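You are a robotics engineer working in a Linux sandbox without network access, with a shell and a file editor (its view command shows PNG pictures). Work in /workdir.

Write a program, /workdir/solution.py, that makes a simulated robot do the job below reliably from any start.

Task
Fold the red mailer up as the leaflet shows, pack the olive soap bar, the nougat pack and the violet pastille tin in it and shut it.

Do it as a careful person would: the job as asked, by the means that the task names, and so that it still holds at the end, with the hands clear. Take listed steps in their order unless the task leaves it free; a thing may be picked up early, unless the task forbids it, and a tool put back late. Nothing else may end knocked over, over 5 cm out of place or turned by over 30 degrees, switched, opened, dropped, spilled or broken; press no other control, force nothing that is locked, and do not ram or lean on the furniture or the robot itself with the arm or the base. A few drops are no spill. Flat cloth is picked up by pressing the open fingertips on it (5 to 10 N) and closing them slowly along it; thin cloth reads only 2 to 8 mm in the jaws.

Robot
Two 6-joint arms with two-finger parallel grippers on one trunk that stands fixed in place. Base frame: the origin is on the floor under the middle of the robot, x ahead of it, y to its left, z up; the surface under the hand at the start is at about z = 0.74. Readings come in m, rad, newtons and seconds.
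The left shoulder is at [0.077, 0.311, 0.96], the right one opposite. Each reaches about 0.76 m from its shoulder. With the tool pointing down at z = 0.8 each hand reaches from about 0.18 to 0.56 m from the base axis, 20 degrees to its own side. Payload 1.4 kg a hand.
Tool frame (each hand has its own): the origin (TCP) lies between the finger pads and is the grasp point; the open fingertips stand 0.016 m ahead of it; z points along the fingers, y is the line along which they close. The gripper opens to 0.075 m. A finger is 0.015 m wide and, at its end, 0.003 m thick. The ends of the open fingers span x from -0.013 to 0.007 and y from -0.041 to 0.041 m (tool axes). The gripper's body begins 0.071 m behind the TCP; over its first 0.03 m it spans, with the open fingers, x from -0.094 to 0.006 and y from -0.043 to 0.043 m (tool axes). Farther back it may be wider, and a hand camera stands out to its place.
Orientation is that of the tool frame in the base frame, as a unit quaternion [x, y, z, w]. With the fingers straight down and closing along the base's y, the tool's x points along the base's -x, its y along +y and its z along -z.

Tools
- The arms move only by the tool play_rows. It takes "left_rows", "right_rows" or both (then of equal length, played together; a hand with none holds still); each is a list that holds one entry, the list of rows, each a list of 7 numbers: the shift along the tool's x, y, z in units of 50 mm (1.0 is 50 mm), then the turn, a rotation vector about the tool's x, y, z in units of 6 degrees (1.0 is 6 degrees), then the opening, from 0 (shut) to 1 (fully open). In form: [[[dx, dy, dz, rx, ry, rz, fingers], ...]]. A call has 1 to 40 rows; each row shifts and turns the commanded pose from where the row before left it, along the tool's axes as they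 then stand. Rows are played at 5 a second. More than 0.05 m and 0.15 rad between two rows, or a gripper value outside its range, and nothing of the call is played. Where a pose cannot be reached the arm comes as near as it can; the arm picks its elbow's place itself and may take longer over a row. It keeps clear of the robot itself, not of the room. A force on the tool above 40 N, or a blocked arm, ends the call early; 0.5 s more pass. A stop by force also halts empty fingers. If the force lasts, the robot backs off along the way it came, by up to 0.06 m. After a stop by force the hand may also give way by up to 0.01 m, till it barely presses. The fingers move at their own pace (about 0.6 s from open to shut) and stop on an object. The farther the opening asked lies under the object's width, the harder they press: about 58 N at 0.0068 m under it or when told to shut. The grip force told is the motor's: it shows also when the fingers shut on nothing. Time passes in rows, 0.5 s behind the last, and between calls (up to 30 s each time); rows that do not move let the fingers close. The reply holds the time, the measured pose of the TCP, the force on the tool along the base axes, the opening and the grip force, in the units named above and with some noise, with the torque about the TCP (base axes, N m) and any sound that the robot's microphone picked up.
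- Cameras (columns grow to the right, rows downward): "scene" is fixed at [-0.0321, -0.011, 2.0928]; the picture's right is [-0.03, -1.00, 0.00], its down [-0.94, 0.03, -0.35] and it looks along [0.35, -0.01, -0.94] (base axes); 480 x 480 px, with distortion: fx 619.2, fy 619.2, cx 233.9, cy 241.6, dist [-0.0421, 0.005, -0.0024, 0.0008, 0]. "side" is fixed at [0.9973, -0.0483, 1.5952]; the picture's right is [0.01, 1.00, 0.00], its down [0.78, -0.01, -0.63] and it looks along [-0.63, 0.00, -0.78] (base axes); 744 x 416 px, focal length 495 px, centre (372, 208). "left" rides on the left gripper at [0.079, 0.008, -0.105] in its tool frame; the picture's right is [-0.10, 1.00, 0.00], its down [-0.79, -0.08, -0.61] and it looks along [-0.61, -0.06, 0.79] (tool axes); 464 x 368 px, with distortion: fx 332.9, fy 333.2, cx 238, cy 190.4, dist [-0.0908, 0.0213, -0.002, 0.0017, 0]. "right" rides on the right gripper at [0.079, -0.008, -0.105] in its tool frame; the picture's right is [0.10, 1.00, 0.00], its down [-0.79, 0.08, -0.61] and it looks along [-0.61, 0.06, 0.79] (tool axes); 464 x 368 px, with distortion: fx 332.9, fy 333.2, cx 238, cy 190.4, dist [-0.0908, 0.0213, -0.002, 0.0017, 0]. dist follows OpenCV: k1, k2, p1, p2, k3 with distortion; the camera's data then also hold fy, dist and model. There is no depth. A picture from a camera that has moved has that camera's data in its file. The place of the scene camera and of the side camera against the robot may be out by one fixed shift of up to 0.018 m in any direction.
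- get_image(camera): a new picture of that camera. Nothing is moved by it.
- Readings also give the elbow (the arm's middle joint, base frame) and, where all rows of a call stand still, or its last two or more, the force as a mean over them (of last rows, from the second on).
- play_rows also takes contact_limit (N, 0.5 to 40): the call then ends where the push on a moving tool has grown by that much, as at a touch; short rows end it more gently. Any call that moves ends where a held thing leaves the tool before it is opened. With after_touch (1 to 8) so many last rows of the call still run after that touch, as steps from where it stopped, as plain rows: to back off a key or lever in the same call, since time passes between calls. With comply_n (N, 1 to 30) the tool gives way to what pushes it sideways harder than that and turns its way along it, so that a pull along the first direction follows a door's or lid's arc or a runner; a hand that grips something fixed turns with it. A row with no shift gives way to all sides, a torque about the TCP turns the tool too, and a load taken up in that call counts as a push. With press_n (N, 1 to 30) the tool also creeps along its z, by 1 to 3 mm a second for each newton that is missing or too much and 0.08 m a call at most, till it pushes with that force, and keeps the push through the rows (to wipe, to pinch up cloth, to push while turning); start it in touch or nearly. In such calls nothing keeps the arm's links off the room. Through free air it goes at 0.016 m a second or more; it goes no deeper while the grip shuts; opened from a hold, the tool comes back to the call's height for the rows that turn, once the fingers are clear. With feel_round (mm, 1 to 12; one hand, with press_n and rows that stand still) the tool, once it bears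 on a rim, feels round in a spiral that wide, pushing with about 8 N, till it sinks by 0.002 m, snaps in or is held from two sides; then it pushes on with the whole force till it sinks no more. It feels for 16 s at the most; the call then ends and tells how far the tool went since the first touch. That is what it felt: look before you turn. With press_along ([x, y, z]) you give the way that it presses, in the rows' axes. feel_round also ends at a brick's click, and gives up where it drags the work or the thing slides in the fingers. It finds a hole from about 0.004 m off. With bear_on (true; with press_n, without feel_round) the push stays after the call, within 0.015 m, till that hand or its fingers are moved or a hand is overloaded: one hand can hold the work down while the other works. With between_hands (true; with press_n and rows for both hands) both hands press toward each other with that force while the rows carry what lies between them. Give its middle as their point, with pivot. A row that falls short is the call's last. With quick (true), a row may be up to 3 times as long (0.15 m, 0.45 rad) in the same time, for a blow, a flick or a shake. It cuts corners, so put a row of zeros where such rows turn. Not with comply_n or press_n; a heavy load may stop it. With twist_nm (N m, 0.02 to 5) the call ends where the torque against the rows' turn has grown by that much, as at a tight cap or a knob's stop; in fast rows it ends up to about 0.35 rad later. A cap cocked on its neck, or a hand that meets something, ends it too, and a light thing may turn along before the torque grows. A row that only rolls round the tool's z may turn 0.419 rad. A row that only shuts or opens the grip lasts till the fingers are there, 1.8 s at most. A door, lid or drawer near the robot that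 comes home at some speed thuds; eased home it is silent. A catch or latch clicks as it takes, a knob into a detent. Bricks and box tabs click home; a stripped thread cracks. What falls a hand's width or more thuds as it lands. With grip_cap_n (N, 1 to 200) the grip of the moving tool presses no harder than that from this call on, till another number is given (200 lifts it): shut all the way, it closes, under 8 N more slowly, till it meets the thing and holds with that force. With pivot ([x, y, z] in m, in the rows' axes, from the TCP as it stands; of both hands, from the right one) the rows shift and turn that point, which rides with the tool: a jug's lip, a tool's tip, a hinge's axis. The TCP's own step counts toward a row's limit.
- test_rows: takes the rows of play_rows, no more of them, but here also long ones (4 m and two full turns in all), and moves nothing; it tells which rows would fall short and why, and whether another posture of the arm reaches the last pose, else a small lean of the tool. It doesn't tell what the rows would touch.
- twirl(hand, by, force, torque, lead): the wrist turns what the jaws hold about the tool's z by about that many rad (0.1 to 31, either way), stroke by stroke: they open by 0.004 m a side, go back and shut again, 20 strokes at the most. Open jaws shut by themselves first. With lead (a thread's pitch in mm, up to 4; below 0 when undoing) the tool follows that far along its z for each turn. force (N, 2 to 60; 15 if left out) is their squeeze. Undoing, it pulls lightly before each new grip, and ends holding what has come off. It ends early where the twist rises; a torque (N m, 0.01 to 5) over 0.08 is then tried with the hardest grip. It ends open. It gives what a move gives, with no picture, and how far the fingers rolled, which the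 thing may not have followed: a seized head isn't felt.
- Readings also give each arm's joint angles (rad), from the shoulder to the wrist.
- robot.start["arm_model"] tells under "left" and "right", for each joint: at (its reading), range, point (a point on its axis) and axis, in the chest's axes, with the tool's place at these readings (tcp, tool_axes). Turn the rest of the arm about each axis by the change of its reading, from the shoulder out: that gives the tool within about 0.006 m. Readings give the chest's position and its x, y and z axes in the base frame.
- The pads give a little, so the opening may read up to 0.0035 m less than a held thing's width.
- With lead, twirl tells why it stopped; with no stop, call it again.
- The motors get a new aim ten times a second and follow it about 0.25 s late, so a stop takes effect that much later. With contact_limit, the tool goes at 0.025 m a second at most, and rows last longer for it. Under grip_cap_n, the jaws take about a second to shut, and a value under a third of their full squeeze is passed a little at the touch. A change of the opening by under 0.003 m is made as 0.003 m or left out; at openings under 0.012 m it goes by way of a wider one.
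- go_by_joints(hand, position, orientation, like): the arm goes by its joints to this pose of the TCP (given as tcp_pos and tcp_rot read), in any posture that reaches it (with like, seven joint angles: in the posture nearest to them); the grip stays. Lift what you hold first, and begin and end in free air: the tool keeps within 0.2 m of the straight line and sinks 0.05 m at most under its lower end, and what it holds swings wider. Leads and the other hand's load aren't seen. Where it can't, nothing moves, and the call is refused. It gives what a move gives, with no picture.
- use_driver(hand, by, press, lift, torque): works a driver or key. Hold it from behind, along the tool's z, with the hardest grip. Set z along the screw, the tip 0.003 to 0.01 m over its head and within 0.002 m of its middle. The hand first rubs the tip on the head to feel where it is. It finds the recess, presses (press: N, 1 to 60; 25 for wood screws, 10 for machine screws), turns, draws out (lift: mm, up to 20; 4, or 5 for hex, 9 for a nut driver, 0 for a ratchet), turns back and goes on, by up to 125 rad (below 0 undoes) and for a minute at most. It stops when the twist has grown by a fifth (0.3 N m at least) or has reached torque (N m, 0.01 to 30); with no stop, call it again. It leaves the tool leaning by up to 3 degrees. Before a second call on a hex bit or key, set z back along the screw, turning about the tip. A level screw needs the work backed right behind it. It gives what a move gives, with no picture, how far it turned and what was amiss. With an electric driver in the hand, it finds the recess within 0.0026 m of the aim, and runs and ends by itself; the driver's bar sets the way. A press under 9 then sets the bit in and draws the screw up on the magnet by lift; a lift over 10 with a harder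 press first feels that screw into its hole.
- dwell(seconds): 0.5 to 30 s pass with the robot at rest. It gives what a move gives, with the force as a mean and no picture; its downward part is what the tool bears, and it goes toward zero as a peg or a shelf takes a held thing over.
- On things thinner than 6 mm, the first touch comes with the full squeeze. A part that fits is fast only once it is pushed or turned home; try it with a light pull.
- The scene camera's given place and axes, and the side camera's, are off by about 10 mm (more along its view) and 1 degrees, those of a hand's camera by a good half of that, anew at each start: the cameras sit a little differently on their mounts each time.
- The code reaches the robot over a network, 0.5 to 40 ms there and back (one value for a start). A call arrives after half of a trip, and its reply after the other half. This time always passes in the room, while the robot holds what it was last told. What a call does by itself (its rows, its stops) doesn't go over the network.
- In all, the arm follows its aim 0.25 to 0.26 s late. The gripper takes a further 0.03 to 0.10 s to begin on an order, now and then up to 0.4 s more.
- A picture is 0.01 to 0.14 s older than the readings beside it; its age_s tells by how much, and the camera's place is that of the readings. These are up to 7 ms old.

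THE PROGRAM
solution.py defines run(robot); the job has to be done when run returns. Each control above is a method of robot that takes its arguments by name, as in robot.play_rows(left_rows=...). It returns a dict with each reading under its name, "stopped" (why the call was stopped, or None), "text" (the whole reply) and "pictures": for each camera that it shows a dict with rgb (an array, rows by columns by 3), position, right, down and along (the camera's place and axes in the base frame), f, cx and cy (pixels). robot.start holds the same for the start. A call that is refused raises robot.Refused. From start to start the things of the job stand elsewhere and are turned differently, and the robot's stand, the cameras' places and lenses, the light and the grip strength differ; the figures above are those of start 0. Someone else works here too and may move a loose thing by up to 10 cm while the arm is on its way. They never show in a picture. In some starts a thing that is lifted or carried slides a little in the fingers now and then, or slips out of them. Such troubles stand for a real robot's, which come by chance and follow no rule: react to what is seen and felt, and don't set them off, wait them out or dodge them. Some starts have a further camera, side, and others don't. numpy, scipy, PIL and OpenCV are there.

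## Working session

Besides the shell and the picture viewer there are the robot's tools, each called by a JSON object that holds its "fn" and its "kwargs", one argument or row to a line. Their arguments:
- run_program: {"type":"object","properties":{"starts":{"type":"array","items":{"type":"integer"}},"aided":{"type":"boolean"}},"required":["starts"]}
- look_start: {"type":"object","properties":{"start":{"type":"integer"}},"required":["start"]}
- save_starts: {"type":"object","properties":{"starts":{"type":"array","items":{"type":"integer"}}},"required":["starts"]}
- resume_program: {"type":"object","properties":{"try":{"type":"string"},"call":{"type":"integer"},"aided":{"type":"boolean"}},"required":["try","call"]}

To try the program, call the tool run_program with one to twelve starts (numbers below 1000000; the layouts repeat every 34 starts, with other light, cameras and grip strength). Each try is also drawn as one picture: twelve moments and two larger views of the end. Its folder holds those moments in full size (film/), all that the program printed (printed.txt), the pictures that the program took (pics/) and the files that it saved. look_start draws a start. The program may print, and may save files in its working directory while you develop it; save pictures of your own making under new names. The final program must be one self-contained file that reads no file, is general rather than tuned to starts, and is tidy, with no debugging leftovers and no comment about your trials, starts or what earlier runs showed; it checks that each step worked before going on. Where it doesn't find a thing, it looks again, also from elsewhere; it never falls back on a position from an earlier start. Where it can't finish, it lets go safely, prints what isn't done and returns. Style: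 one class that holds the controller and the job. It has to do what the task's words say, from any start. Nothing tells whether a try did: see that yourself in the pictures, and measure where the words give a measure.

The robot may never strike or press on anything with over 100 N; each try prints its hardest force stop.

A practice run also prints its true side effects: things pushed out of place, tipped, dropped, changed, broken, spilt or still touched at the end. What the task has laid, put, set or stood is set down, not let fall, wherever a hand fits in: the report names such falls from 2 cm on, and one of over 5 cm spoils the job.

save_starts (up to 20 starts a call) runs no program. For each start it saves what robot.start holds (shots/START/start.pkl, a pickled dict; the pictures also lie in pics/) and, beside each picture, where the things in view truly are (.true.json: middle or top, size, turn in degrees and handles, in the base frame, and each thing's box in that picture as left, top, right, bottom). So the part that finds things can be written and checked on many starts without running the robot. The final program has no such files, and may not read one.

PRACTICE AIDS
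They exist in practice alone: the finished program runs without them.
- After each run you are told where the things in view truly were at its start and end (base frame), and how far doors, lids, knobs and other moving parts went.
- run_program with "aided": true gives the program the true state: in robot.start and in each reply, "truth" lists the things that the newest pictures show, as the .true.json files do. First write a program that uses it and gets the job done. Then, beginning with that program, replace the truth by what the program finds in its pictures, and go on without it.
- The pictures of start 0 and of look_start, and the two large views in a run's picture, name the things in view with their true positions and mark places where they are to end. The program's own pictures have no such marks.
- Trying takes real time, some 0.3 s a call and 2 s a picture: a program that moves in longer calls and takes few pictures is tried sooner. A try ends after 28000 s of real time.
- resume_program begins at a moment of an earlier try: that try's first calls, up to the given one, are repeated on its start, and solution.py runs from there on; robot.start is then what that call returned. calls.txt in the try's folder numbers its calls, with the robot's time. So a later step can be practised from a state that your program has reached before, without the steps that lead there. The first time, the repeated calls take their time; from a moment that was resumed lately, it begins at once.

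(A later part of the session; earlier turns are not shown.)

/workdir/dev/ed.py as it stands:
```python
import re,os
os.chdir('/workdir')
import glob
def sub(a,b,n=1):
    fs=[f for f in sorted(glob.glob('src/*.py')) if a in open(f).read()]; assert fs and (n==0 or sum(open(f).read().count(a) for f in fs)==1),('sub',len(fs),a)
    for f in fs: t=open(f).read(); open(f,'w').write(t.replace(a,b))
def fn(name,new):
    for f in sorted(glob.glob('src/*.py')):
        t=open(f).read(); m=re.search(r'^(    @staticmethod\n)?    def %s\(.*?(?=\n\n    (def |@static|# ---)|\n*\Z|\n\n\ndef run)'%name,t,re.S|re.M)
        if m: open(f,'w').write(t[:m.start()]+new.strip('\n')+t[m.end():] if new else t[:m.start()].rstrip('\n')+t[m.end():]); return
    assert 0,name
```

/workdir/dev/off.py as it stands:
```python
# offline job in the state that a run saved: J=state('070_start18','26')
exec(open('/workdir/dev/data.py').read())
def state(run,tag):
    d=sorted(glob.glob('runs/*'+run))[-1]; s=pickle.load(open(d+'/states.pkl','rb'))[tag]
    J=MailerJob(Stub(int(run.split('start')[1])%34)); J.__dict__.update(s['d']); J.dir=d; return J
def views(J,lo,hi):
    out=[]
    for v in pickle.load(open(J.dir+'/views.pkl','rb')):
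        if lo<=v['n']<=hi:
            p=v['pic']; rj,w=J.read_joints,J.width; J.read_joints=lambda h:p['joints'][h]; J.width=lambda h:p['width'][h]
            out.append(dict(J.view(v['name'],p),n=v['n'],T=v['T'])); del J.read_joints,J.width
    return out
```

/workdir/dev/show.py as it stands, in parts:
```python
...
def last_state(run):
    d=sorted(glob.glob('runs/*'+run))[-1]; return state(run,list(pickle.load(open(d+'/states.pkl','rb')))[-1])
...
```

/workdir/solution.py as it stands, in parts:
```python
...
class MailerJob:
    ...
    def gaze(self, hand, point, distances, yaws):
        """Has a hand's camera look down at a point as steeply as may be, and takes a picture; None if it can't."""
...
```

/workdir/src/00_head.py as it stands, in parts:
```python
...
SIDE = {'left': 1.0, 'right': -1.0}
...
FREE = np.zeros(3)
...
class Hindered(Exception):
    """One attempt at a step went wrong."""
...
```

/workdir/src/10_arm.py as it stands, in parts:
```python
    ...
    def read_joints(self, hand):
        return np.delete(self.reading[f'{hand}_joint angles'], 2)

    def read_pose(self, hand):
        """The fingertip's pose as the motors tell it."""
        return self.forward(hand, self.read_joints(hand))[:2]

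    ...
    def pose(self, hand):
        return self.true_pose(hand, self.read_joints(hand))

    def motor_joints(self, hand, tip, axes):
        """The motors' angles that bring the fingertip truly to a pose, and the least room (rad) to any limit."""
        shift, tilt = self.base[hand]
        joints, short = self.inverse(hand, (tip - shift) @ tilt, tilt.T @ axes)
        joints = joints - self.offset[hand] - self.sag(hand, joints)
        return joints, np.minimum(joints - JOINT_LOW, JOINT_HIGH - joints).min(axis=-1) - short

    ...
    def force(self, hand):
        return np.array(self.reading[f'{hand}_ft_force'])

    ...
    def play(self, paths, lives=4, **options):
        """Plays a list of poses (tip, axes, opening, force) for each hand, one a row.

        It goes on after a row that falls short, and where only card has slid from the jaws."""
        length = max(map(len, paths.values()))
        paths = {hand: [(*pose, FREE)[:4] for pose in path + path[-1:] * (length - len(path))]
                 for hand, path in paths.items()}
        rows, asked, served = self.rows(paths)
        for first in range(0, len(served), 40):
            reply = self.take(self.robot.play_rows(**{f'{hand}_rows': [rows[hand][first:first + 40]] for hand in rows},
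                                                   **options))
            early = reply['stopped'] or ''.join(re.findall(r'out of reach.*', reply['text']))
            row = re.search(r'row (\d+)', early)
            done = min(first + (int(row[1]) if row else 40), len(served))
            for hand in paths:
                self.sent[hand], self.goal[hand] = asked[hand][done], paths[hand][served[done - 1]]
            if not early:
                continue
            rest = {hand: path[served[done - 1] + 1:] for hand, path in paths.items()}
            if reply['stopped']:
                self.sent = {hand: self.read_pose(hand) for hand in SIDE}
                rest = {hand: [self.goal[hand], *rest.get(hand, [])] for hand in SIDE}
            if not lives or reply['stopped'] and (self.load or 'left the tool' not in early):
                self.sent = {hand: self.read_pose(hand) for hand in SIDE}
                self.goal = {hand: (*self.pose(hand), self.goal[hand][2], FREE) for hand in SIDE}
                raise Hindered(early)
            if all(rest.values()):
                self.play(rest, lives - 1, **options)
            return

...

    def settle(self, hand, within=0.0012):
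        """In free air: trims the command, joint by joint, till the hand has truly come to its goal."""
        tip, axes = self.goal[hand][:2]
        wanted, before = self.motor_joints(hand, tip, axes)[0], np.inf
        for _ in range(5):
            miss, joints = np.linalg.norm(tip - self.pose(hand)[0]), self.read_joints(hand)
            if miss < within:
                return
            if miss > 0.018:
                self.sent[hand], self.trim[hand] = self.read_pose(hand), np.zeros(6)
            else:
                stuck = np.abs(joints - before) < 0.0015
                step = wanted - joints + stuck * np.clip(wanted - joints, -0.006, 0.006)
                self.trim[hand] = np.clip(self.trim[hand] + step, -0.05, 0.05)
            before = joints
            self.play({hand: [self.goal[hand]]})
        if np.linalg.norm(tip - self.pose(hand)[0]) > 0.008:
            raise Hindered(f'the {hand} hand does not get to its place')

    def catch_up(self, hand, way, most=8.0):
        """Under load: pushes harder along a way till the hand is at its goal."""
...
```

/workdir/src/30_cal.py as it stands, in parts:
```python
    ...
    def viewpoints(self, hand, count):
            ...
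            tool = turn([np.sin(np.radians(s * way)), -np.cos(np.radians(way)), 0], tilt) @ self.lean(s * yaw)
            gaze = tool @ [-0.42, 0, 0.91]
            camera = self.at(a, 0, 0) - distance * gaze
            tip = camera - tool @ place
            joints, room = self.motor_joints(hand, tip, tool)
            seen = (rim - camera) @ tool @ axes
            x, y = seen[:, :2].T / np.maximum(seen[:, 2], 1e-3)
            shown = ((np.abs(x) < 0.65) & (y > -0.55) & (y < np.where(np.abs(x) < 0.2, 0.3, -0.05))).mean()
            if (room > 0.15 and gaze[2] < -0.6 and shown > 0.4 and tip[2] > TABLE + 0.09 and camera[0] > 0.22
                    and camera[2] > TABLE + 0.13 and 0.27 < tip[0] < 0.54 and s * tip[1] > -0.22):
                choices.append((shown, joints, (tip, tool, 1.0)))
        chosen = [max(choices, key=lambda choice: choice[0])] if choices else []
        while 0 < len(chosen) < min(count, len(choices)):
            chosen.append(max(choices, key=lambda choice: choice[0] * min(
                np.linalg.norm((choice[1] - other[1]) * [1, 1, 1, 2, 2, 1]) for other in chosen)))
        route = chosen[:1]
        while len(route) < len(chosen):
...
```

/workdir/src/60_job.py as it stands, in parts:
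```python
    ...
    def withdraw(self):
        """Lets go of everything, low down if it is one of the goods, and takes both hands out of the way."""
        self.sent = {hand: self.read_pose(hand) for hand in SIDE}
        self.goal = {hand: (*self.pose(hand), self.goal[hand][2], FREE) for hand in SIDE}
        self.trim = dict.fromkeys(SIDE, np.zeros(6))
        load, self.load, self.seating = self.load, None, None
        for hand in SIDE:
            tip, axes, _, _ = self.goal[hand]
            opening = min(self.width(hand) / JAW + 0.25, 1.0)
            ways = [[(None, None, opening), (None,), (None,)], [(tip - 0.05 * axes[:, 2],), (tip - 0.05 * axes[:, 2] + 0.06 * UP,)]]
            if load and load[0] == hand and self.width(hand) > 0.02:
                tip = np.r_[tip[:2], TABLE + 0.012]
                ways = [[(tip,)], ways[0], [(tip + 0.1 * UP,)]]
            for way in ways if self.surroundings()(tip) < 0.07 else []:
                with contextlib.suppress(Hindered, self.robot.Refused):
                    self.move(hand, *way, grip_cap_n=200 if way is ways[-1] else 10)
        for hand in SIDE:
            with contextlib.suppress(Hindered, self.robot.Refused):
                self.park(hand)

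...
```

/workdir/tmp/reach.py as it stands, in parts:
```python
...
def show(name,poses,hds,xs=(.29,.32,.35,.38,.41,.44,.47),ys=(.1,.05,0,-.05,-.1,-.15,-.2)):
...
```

```bash
cd /workdir && dev/lg 074 . | cut -c1-330 | head -150
```

```text
== 074_start14
#36 5 moving soap bar aside | o soap r e(-4 4 0)
#40 !! While moving the soap bar aside: the soap bar is no longer where it was | = B(528 -177 167) 
#54 9 moving soap bar aside | o soap r e(-4 3 -0)
#76 10 moving pastille tin aside
#99 11 turning blank | = B(474 -113 -76) d(2 -56 35) e(-58 49 110)
#109 12 turning blank | = B(399 -26 -63) d(8 -21 -0) e(-78 37 112)
#117 13 raising front wall | = B(405 -33 -66) d(6 -7 -3) e(-72 30 109)
#135 !! While raising the front wall: the front edge slid off the finger | = B(404 -29 -64) d(5 -3 -0) e(-68 44 113) LW=0/42
#149 17 raising front wall | = B(399 -31 -64) d(-5 -2 -0) e(-73 42 113) front=0/33 back=0/15 RBE=0/-10 RW=0/107
#156 !! While raising the front wall: the front wall is not in the jaws | = B(405 -34 -65) e(-67 39 112) LW=0/42
#170 21 raising front wall | = B(395 -30 -59) d(-10 4 5) e(-77 43 118) front=0/31 flap=0/10 RBE=0/-10 RW=0/107
#175 !! While raising the front wall: the mailer is no longer where it was | ABORT mishaps | clock 262.2 real 317 cpu 40
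== 074_start15
#36 5 moving nougat pack aside
#58 6 turning blank | = B(371 -11 -24) d(-21 -16 24)
#67 7 turning blank | = B(402 10 -56) d(-33 -6 22)
#75 8 turning blank | = B(407 10 -59) d(-19 -0 10)
#83 9 raising front wall | = B(407 10 -59) | = B(413 12 -75) d(3 -8 0) front=?/86 back=?/39
#107 10 raising back wall | = B(413 12 -75) front=86 back=39 LFE=-9/-1 RFE=-9/-0 | = B(418 -14 -31) d(8 -4 -1) e(1 0 0) | = B(418 -14 -31) e(1 -0 0) LFE=-9/0 | = B(416 -13 -31) back=?/85
#134 11 folding left ears | = B(415 -13 -31) back=84 LFE=-9/0 LBE=-6/-0 | = B(417 -37 -0) d(7 3 -0) back=80 LFE=-9/0 RBE=-6/-1 | = B(416 -38 -0) back=75 LFE=77 LBE=80
#161 12 folding right ears | = B(416 -38 -0) | = B(411 6 -1) front=90 | = B(410 7 -1) RFE=80 RBE=81/86
#187 13 locking right wall | = B(410 7 -1) | = B(414 36 -9) d(-6 -4 -1) | = B(414 38 -9) e(0 3 -1) RFE=86 RO=48 | ~ SOUND click, click | = B(413 37 -9) back=88 RBE=90 RO=90 RT=78/90 RI=101/90 | = B(413 37 -9) RO=?/90 RT=?/90 RI=?/90
#232 14 locking left wall | = B(413 37 -9) RT=93 RI=86/90 | = B(417 -37 4) | = B(418 -38 4) LO=?/10 LT=26/1
#253 !! While locking the left wall: the left side panel slid off the finger | = B(394 -76 6) d(-24 -38 2)
#269 18 locking left wall | = B(400 -72 7) d(6 4 2) | = B(420 -43 3) | = B(420 -43 3) LO=?/8 LT=31/15
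#288 !! While locking the left wall: the left side panel slid off the finger | = B(397 -78 3) d(-24 -34 -0)
#302 22 locking left wall | = B(405 -73 5) d(8 5 2) | = B(418 -43 3) | = B(418 -42 2) LO=?/8
#323 !! While locking the left wall: the left side panel slid off the finger | = B(391 -78 6) d(-27 -36 4)
#337 26 locking left wall | = B(398 -74 8) d(7 4 2) | = B(419 -44 4) | = B(419 -43 3) LO=?/7
#361 !! While locking the left wall: the left side panel slid off the finger | ABORT mishaps | clock 717.3 real 1177 cpu 55
== 074_start18
#36 5 moving pastille tin aside | ~ UNREACH left [.6033 .3043 .7816] -.03126 [-.016 1.259 .5537 1.069 1.539 -.0051]
#60 6 turning blank | = B(468 104 -54) d(-18 -15 35)
#68 7 turning blank | = B(479 112 -67) d(-5 -0 7)
#77 8 raising front wall | = B(479 112 -67) | = B(474 109 -76) d(4 -11 -1) front=86/90 back=?/45 RFE=-8/-0
#102 9 raising back wall | = B(474 109 -76) back=46 LFE=-8/1 | = B(470 91 -25) | = B(470 91 -25) | = B(469 91 -26) back=?/85
#130 10 folding left ears | = B(469 91 -26) back=84 LBE=-6/-0 | = B(441 55 3) d(1 5 -1) RBE=-6/-1 | = B(440 55 3) back=74 LFE=82/6 LBE=80/84
#158 11 folding left ears | = B(440 55 3) LFE=82/6 | = B(440 54 4) front=90 LFE=82/6 | = B(439 54 5) 
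#178 12 folding right ears | = B(440 54 4) | = B(442 75 0) d(2 -5 0) | = B(441 75 -0) RFE=81/85 RBE=84
#205 13 locking right wall | = B(442 75 -0) | = B(451 67 -12) | = B(452 67 -12) RFE=86 RO=49 | ~ STOP stopped in row 2 (right hand): the held thing left the tool; the commanded pose is now the measured one [] | ~ SOUND click, click | = B(451 67 -11) back=88 RFE=90 RBE=90 RO=90 RT=80/90 RI=99/90 | = B(452 65 -11) RO=?/90 RT=?/90 
#256 14 locking left wall | = B(453 67 -11) e(1 -0 1) RT=94/90 RI=86/90 | = B(462 29 18) d(2 9 2) e(2 1 1) | = B(463 27 19) e(3 -1 2) LO=48 | ~ STOP stopped in row 2 (left hand): the held thing left the tool; the commanded pose is now the measured one [] | ~ SOUND click, click | = B(460 26 17) LFE=90 LBE=90 LO=90 LT=86 LI=93 | =
#305 15 packing soap bar | = B(460 30 16) e(1 3 0) | = B(449 55 -0) d(9 -5 -0) e(2 -1 -0)
#328 16 packing soap bar | o soap l e(-2 5 -1)
#347 17 packing soap bar | = B(448 54 -0) e(1 -2 -0) | = B(449 54 -0) e(2 -2 -0) | o soap ssl e(-2 2 -1) in [0 46 11] -1 t0
#373 18 packing pastille tin | = B(449 56 -0) e(2 -0 -0) | = B(449 55 -0) e(2 -1 -0) | o past ssl e(-3 -0 -0) in [-20 -27 12] 15 t0
#400 19 packing nougat pack | o noug r e(-0 -5 -0)
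#423 20 packing nougat pack
#427 !! While packing the nougat pack: the nougat pack is no longer where it was | = B(449 55 -0) e(2 -1 -0)
#435 21 packing nougat pack | = B(449 54 -0) e(2 -2 -0) | = B(454 55 2) d(5 1 2) e(2 -1 -0) | o noug ssr e(2 -1 -3) in [29 -25 20] -90 t11
#461 22 folding left wing | = B(453 58 2) e(1 2 -0) | = B(442 37 5) d(2 7 1) e(1 2 1) | = B(440 34 5) e(2 0 0) lid=?/8 LW=23/79
#484 23 folding right wing | = B(439 33 5) e(1 -1 -0) lid=4 LW=23/78 | = B(442 55 -5) e(-0 -3 0) LW=23/79 | = B(442 59 -4) lid=?/2 LW=23/81 RW=?/15
#508 24 folding right wing | = B(442 58 -4) LW=23/82 | = B(444 58 -4) LW=23/81 | = B(446 61 -3) e(1 -1 -0) lid=?/-3 LW=23/83 RW=?/50
#527 25 folding right wing | = B(445 60 -3) lid=-3 LW=23/84 | = B(447 60 -3) d(7 -0 1) LW=23/83 | = B(447 61 -4) e(2 -1 0) lid=?/-3 LW=23/84 RW=?/91
#547 26 folding tuck flap | = B(444 63 -5) RW=88 | = B(453 56 7) d(3 6 -1) e(3 2 0) LW=23/82 | = B(453 56 7) e(3 2 -0) LW=23/83 | = B(455 55 7) e(4 1 -0) lid=?/0 flap=?/74 LW=23/82
#576 27 shutting lid | = B(454 55 7) e(3 1 -0) flap=76/73 LW=23/82 | = B(431 56 13) d(-24 1 6) lid=?/98 flap=?/77 LT=95/90 LI=85/90 LW=-8/82
#589 28 END
#589 !! The mailer is folded, packed and shut. | clock 1172 real 1823 cpu 83
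== 074_start2
#36 5 moving soap bar aside
#57 6 moving pastille tin aside
#78 7 moving nougat pack aside | o noug r e(0 -4 1)
#99 8 turning blank | = B(377 -38 -56) d(-50 11 25)
#109 9 turning blank | = B(388 -42 -62) d(-18 -1 7)
#119 10 raising front wall | = B(388 -42 -62) | = B(414 -42 -75) d(4 -12 -0) front=?/85 back=?/39
#147 11 raising back wall | = B(414 -42 -75) front=85 back=39 | = B(405 -67 -30) d(-5 3 -0) | = B(404 -68 -30) | = B(403 -67 -31) back=?/85
#173 12 folding left ears | = B(403 -67 -31) back=85 LBE=-7/-1 | = B(408 -98 -1) front=90 back=79 RBE=-7/-1 | = B(408 -98 -0) front=85/90 back=75 LFE=80 LBE=82/88
#199 13 folding right ears | = B(408 -98 -1) | = B(419 -15 -8) d(-1 -5 -0) front=89 | = B(419 -15 -8) front=85/90 RFE=82 RBE=80
#225 14 locking right wall | = B(419 -15 -8) | = B(444 -37 -15) d(-6 3 1) front=92 | = B(444 -37 -15) RFE=87 RO=49 | ~ STOP [('right', "row 1: the arm can't take that pose from this posture; short by .0 m and .052 rad")] | ~ SOUND click, click | = B(445 -36 -15) back=88 RBE=90 RO=90 RT=79/90 RI=100/90 | = B(445 -37 -15) RO=?/90 
#278 15 locking left wall | = B(445 -36 -15) RT=93 RI=86/90 | = B(412 -98 10) d(-8 12 2) | = B(413 -99 10) LO=46/53 LT=14/1 | ~ STOP stopped in row 2 (left hand): the held thing left the tool; the commanded pose is now the measured one [] | ~ SOUND click, click | = B(412 -99 11) LFE=90 LBE=90 LO=90 LT=85/90 LI=94/90 | = B(413 -1
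#327 16 packing soap bar | = B(412 -100 11) LT=92 LI=88 | = B(399 -95 -0) d(-1 -5 -0) | = B(399 -95 -0) | = B(399 -95 -0) | o soap ssl e(-2 -1 1) in [-1 48 11] -1 t0
#369 17 packing pastille tin | o past l e(-1 -5 -0) | = B(399 -95 -0) | = B(399 -95 -1) | o past ssl e(-1 -3 0) in [-24 -25 12] -37 t0
#394 18 packing nougat pack | = B(398 -95 -1) | = B(399 -95 -0) | o noug ssr e(0 -2 -0) in [32 -29 11] -90 t0
#422 19 folding left wing | = B(398 -94 -1) | = B(401 -98 3) d(-9 2 -1) | = B(402 -99 4) lid=?/0 LW=?/85
#441 20 folding right wing | = B(402 -100 4) e(-2 -3 0) LW=91/85 | = B(401 -93 -7) d(-9 -3 1) | = B(402 -93 -9) e(-3 -3 -1) lid=?/1 RW=87
#464 21 folding tuck flap | = B(402 -93 -8) e(-3 -3 0) | = B(404 -92 3) d(-6 -2 -1) | = B(404 -92 3) | = B(405 -93 3) lid=?/3 flap=?/80
#492 22 shutting lid | = B(406 -93 3) flap=80 LW=91/81 | = B(404 -90 4) lid=?/76 flap=?/93
#506 23 shutting lid
#512 !! While shutting the lid: the left hand does not get to its place | ~ STOP [('left', 'row 15: joint 4 at its end (1 is at the shoulder')] | = B(394 -39 7) d(-10 51 2)
#521 24 shutting lid | = B(462 -34 -4) d(68 6 -11) lid=74 flap=102 LW=90/81
#529 !! While shutting the lid: the mailer is no longer where it was | = B(465 -34 -5) 
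#536 25 shutting lid | = B(465 -34 -4) lid=79/65 flap=99/88 RW=89/79 | = B(493 -32 -7) d(28 2 -2) lid=?/77 flap=?/86
#552 26 shutting lid
#558 !! While shutting the lid: the left hand does not get to its place | = B(492 -2 -10) d(-2 30 -3)
#566 27 shutting lid | ~ STOP stopped in row 1 (left hand): the arm was blocked (hand on something outside); the commanded pose is now the m []
#572 !! While shutting the lid: stopped in row 1 (left hand): the arm was blocked (hand on something outside); the commanded pose is now the measured one | ABORT mishaps | clock 1114 real 1631 cpu 74
== 074_start28
#36 5 moving soap bar aside
#46 6 moving soap bar aside
#63 7 turning blank | = B(433 -34 -65) d(6 -21 14)
#71 8 raising front wall | = B(433 -34 -65) | = B(425 -37 -76) d(5 -17 -1) front=?/83 back=?/40
#96 9 raising back wall | = B(425 -36 -76) front=85 back=39 | = B(424 -68 -26) | = B(424 -68 -26) | = B(423 -68 -26) back=?/86 RBE=-7/-0
#123 10 moving pastille tin aside
#148 11 folding left ears | = B(423 -68 -26) back=85 LBE=-7/-2 | = B(415 -99 0) d(5 1 0) back=80 | = B(415 -99 0) back=75 LFE=83/5 LBE=81
#175 12 folding left ears | = B(415 -99 0) LFE=83/5 | = B(417 -99 0) d(7 1 0) LFE=83/5 | = B(417 -99 0) 
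#195 13 folding right ears | = B(417 -99 0) | = B(412 -45 -0) d(2 -5 -0) front=88 | = B(412 -45 -0) back=69 RFE=79/83 RBE=84
#222 14 locking right wall | = B(411 -45 -0) | = B(442 -41 -16) d(-8 -1 0) | = B(442 -41 -16) RFE=86 RO=42/46 RT=19/1 | ~ STOP stopped in row 2 (right hand): the held thing left the tool; the commanded pose is now the measured one [] | ~ SOUND click, click | = B(444 -41 -16) back=88 RBE=90 RO=90 RT=80/90 RI=100/90 | = B(444 -41 
#270 15 locking left wall | = B(445 -40 -16) RI=89 | = B(429 -105 9) d(-1 5 1) | = B(430 -106 8) LO=48 | ~ STOP stopped in row 2 (left hand): the held thing left the tool; the commanded pose is now the measured one [] | ~ SOUND click, click | = B(435 -105 7) d(6 2 -1) e(1 0 -1) LFE=90 LBE=90 LO=90 LT=83/90 LI=96/90 | = B(431 -10
#321 16 packing soap bar | = B(432 -107 8) LT=91 LI=88 | = B(405 -85 0) d(5 -5 0) | = B(405 -85 -0) | = B(405 -85 -0) | o soap ssl e(-3 -1 -1) in [-2 48 11] -1 t0
#354 17 packing pastille tin | = B(405 -85 -0) | = B(405 -85 -0) | o past ssl e(-3 -2 0) in [-22 -26 12] 14 t0
#380 18 packing nougat pack | = B(405 -85 -0) | = B(405 -85 0) | o noug ssr e(-2 -2 0) in [31 -29 11] -89 t0
#406 19 folding left wing | = B(405 -85 0) | = B(406 -97 5) | = B(406 -98 4) lid=?/1 LW=?/83
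#426 20 folding right wing | = B(408 -98 4) LW=87/83 | = B(404 -90 -7) d(-6 0 1) e(-4 -3 1) | = B(405 -89 -8) lid=?/1 RW=86
#445 21 folding tuck flap | = B(404 -90 -7) | = B(402 -97 3) | = B(402 -96 3) | = B(403 -99 3) lid=?/3 flap=82/77
#474 22 shutting lid | = B(403 -99 3) | = B(398 -96 4) lid=?/78 flap=99/92
#485 23 shutting lid
#491 !! While shutting the lid: the left hand does not get to its place | ~ STOP [('left', 'row 13: joint 4 at its end (1 is at the shoulder')] | ~ STOP [('left', 'row 1: joint 4 at its end (1 is at the shoulder')] | ~ STOP [('left', 'row 1: joint 4 at its end (1 is at the shoulder')] | = B(393 -13 4) d(-5 82 0) LW=89/80
#502 24 END
#502 !! The mailer is folded, packed and shut. | clock 1015 real 1527 cpu 73
== 074_start4
#36 5 moving soap bar aside
#62 6 moving nougat pack aside
#80 7 turning blank | = B(428 109 -63) d(11 -7 12)
#92 8 raising front wall | = B(428 109 -63) | = B(412 101 -75) d(2 -9 -0) front=?/85 back=?/43
#117 9 raising back wall | = B(413 101 -75) front=86 back=43 LFE=-10/-1 RFE=-10/-0 | = B(411 85 -30) d(1 5 -0) LFE=-10/-1 | = B(411 85 -30) | = B(410 85 -31) back=?/84 LFE=-10/-1
#150 10 moving pastille tin aside
#169 11 folding left ears | = B(410 85 -30) back=84 LFE=-10/-1 RFE=-10/-1 | = B(409 57 -0) d(-1 7 -0) back=80 RFE=-10/-1 | = B(410 55 0) back=72 LFE=81/9 LBE=80
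#198 12 folding left ears | = B(409 56 0) LFE=81/9 | = B(409 56 1) d(-1 6 1) LFE=81/9 | = B(409 56 1) 
#218 13 folding right ears | = B(409 56 1) | = B(410 85 -0) d(0 -5 -0) front=90 | = B(410 85 -0) RFE=82 RBE=83
#244 14 locking right wall | = B(410 85 -0) | = B(419 80 -8) d(-11 0 0) | = B(419 81 -8) RFE=87/81 RO=48/52 RT=12/0 | ~ STOP stopped in row 2 (right hand): the held thing left the tool; the commanded pose is now the measured one [] | ~ STOP stopped in row 2 (right hand): the held thing left the tool; the commanded pose is now th
#295 15 locking right wall
#295 !! While locking the right wall: the mailer is out of reach | = B(92 85 -2) e(-141 518 -27) tilt69 RO=17/71 RT=25/6 RI=91/30
#307 19 locking right wall
#307 !! While locking the right wall: the mailer is out of reach | = B(92 85 -2) e(-140 518 -26) tilt69 RO=17/71 RT=25/6 RI=91/30
#317 23 locking right wall
#317 !! While locking the right wall: the mailer is out of reach | = B(92 85 -2) e(-140 518 -26) tilt69 RO=17/71 RT=25/6 RI=91/30
#327 27 locking right wall
#327 !! While locking the right wall: the mailer is out of reach | ABORT mishaps | clock 613.8 real 968 cpu 59
== 074_start6
#36 5 moving soap bar aside
#62 6 turning blank | = B(397 0 -54) d(-10 -25 21)
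#71 7 turning blank | = B(403 6 -59) d(-11 -7 10)
#79 8 raising front wall | = B(403 6 -59) | = B(412 2 -76) d(2 -8 -1) front=?/85 back=?/39
#105 9 raising back wall | = B(412 2 -76) front=85 back=39 LFE=-6/-1 RFE=-6/-1 | = B(408 -19 -30) | = B(408 -20 -30) | = B(407 -19 -30) back=?/85
#132 10 folding left ears | = B(407 -19 -30) back=86 LBE=-9/-2 | = B(401 -36 -1) front=89 back=81 RBE=-9/0 | = B(399 -36 -1) front=86 back=74 LFE=79 LBE=81/85
#161 11 moving pastille tin aside
#182 12 folding right ears | = B(399 -36 -1) RBE=-9/0 | = B(412 6 -0) | = B(412 7 -0) RFE=82 RBE=80
#212 13 locking right wall | = B(413 7 -0) | = B(415 69 -8) front=90 | = B(415 70 -8) RFE=86 RO=49 | ~ STOP stopped in row 2 (right hand): the held thing left the tool; the commanded pose is now the measured one [] | ~ SOUND click, click | ~ STOP stopped in row 2 (right hand): the held thing left the tool; the commanded pose is 
#267 14 locking left wall | = B(415 68 -9) RT=93 RI=86/90 | = B(446 -26 8) | = B(447 -28 8) LO=43/54 LT=21/0 | ~ STOP stopped in row 2 (left hand): the held thing left the tool; the commanded pose is now the measured one [] | ~ SOUND click, click | = B(450 -28 7) LFE=90 LBE=90 LO=90 LT=84/90 LI=96/90 | = B(450 -29 8) LO=?/90 LT=
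#315 15 packing soap bar | = B(450 -28 7) LT=93 LI=86/90 | = B(379 -10 -8) d(9 -0 0) | = B(379 -10 -8) | = B(379 -10 -8) | o soap ssl e(-1 2 -0) in [-2 47 11] -0 t0
#354 16 packing pastille tin | o past l e(1 -4 0) | = B(379 -10 -8) | = B(379 -10 -8) | o past ssl e(-3 -0 -0) in [-24 -26 12] 88 t0
#382 17 packing nougat pack | = B(379 -10 -8) | = B(380 -10 -7) | o noug ssr e(-1 -2 -1) in [31 -32 11] -90 t0
#409 18 folding left wing | = B(380 -9 -7) | = B(402 -48 4) d(-8 2 -0) | = B(406 -50 3) lid=?/-3 LW=?/126
#429 19 folding right wing | = B(405 -49 2) LW=46/126 | = B(390 -47 -6) d(-0 -7 -2) LW=46/127 | = B(390 -46 -5) lid=?/-4 RW=?/83
#450 20 folding tuck flap | = B(389 -45 -6) LW=46/127 | = B(405 -48 3) d(-5 2 -1) | = B(405 -48 3) LW=46/128 RW=84 | = B(406 -50 4) lid=?/-2 flap=?/77
#475 21 shutting lid | = B(406 -50 4) flap=78 LW=46/127 | ~ STOP stopped in row 5 (left hand): the held thing left the tool; the commanded pose is now the measured one [] | = B(416 57 6) d(10 107 3) lid=?/15 flap=?/85
#491 22 shutting lid | = B(416 57 6) lid=17 flap=86 LW=35/127 | = B(392 60 9) d(-24 3 3) lid=?/69 flap=?/99
#506 23 shutting lid | = B(380 67 9) d(-12 7 -1) lid=90/70 flap=90/98 LW=-32/127 RW=89/83
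#514 !! While shutting the lid: the mailer is no longer where it was | = B(357 77 6) d(-23 10 -3)
#522 24 shutting lid
```

```bash
cd /workdir && python3 dev/show.py 074_start18:158 074_start28:175 074_start4:198 074_start6:161 && echo ok
```

```text
ok
```

View /workdir/tmp/m.png

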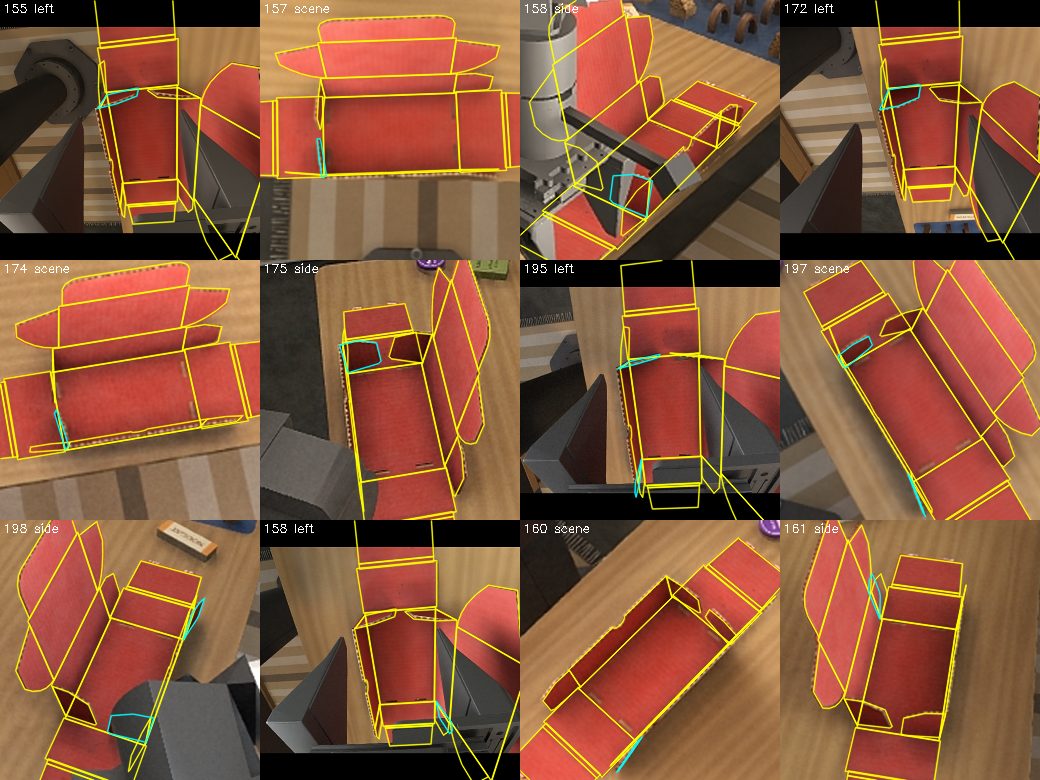

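```bash
cd /workdir && cat > tmp/e1.py <<'E'
exec(open('/workdir/dev/show.py').read().split("if __name__")[0])
tiles=[]
for run,n in (('074_start18',155),('074_start28',172),('074_start4',195)):
    J=last_state(run); v=views(J,n,n)[0]
    rg=v['red_green']
    th=cv2.morphologyEx(rg,cv2.MORPH_BLACKHAT,np.ones((11,11),'u1'))
    tiles.append(np.vstack([v['rgb'][...,::-1],cv2.cvtColor(np.clip(th*400,0,255).astype('u1'),cv2.COLOR_GRAY2BGR)])[:,60:400])
cv2.imwrite('tmp/m.png',np.hstack(tiles))
E
python3 tmp/e1.py
```

```text
(no output)
```

View /workdir/tmp/m.png

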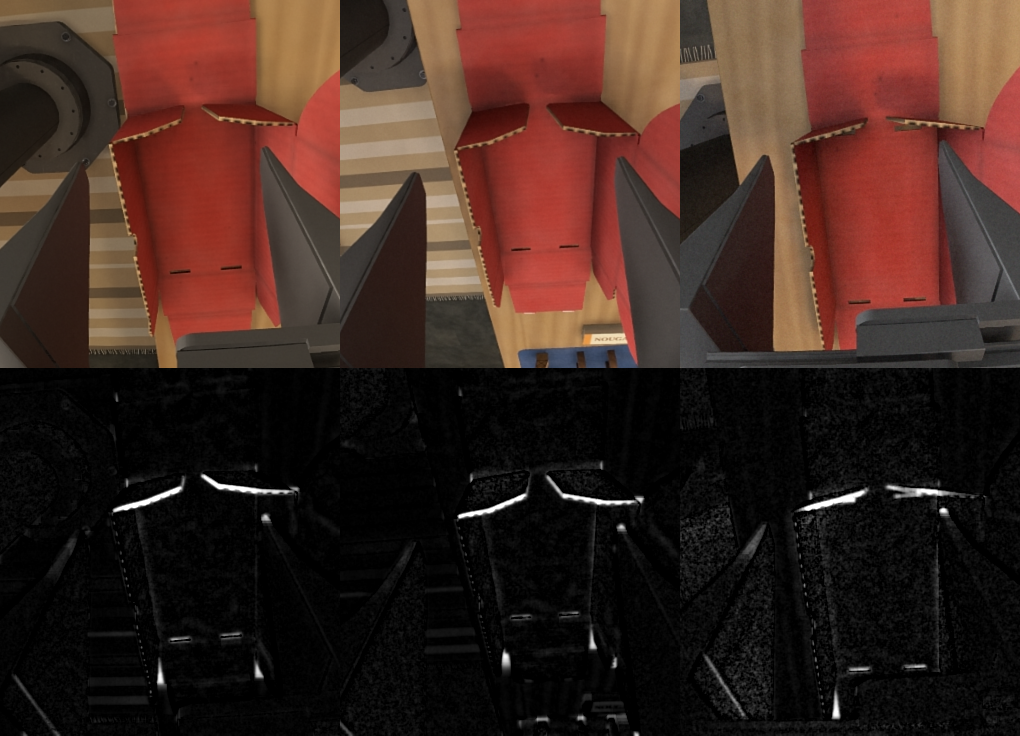

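```bash
cd /workdir && cp -r src src_074 && cat > tmp/p1.py <<'E'
exec(open('/workdir/dev/ed.py').read())
sub("""                self.sent = {hand: self.read_pose(hand) for hand in SIDE}
                self.goal = {hand: (*self.pose(hand), self.goal[hand][2], FREE) for hand in SIDE}
                raise Hindered(early)""","""                raise Hindered(early)""")
fn('settle','''
    def settle(self, hand, within=0.0012):
        """In free air: trims the command, joint by joint, till the hand has truly come to its goal."""
        tip, axes = self.goal[hand][:2]
        wanted, before = self.motor_joints(hand, tip, axes)[0], np.inf
        for _ in range(5):
            miss, joints = np.linalg.norm(tip - self.pose(hand)[0]), self.read_joints(hand)
            if miss < within or np.linalg.norm(self.force(hand)) > 7:
                break
            if miss > 0.025:
                self.sent[hand], self.trim[hand] = self.read_pose(hand), np.zeros(6)
            else:
                stuck = np.abs(joints - before) < 0.0015
                step = wanted - joints + stuck * np.clip(wanted - joints, -0.006, 0.006)
                self.trim[hand] = np.clip(self.trim[hand] + step, -0.05, 0.05)
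            before = joints
            self.play({hand: [self.goal[hand]]})
        if np.linalg.norm(tip - self.pose(hand)[0]) > 0.008:
            raise Hindered(f'the {hand} hand does not get to its place')
''')
sub("""        self.sent = {hand: self.read_pose(hand) for hand in SIDE}
        self.goal = {hand: (*self.pose(hand), self.goal[hand][2], FREE) for hand in SIDE}
        self.trim""","""        self.goal = {hand: (*self.pose(hand), self.goal[hand][2], FREE) for hand in SIDE}
        self.trim""")
sub("if (room > 0.15 and gaze[2] < -0.6","if (room > 0.15 and joints[2] > 1 and gaze[2] < -0.6")
E
python3 tmp/p1.py; cat tmp/c8.py; python3 - <<'E'
import re,glob,numpy as np
F=[]
for f in glob.glob('/workdir/runs/074*/trace.txt'):
    for l in open(f):
        m=re.match(r'#(\d+) (\w) at \[(.*?)\] err \[(.*?)\] F \[(.*?)\] cmdF \[(.*?)\]',l); v=[np.array(x.split(),float) for x in m.groups()[2:]]
        if not v[3].any() and np.linalg.norm(v[1])<8 and v[0][2]>90: F.append(np.linalg.norm(v[2]))
print(len(F),np.percentile(F,[50,90,99,99.9,100]))
E
```

```text
exec(open('/workdir/dev/off.py').read())
import sys
run=sys.argv[1]; J=state(run,'1'); stated=dict(J.mount)
V=pickle.load(open(J.dir+'/views.pkl','rb')); ns=[v['n'] for v in V if v['n']<int(sys.argv[2])]
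one=lambda n:views(J,n,n)[0]
fixed=[one(n) for n in ns[:2]]; J.box,q=J.find_blank(fixed); print(J.box,q,fixed[0]['T']['red mailer']['centre'],fixed[0]['T']['red mailer']['yaw']+90)
shots=[];tips=[];tiles=[];hv={'left':[],'right':[]}
for n in ns[2:]:
    v=one(n); hand=v['name']
    if hand not in SIDE: break
    hv[hand].append(v)
    s=J.shot(v,rough=not any(d[0]['name']==hand for d in shots)); m=0
    if s: shots.append(s); m=J.solve_calibration(shots,stated,tips)
    print(n,hand,v['matched'],v['missed'],bool(s),round(m,2))
    if len(hv[hand])==6: tips+=[(hv[hand][0],*t) for t in J.fingertips(hv[hand])]
    tiles.append(cv2.resize(np.where(v['red'][...,None],v['rgb']*[1,.6,.6],np.where(v['ground'][...,None],v['rgb']*[.6,1,.6],v['rgb'])).astype('u1')[...,::-1],None,fx=.42,fy=.42))
print(J.solve_calibration(shots,stated,tips),len(tips))
cv2.imwrite('tmp/m.png',np.vstack([np.hstack(tiles[i:i+6]) for i in (0,6)]))
587 [ 2.          5.          9.74499194 11.99158617 13.07669683]
```

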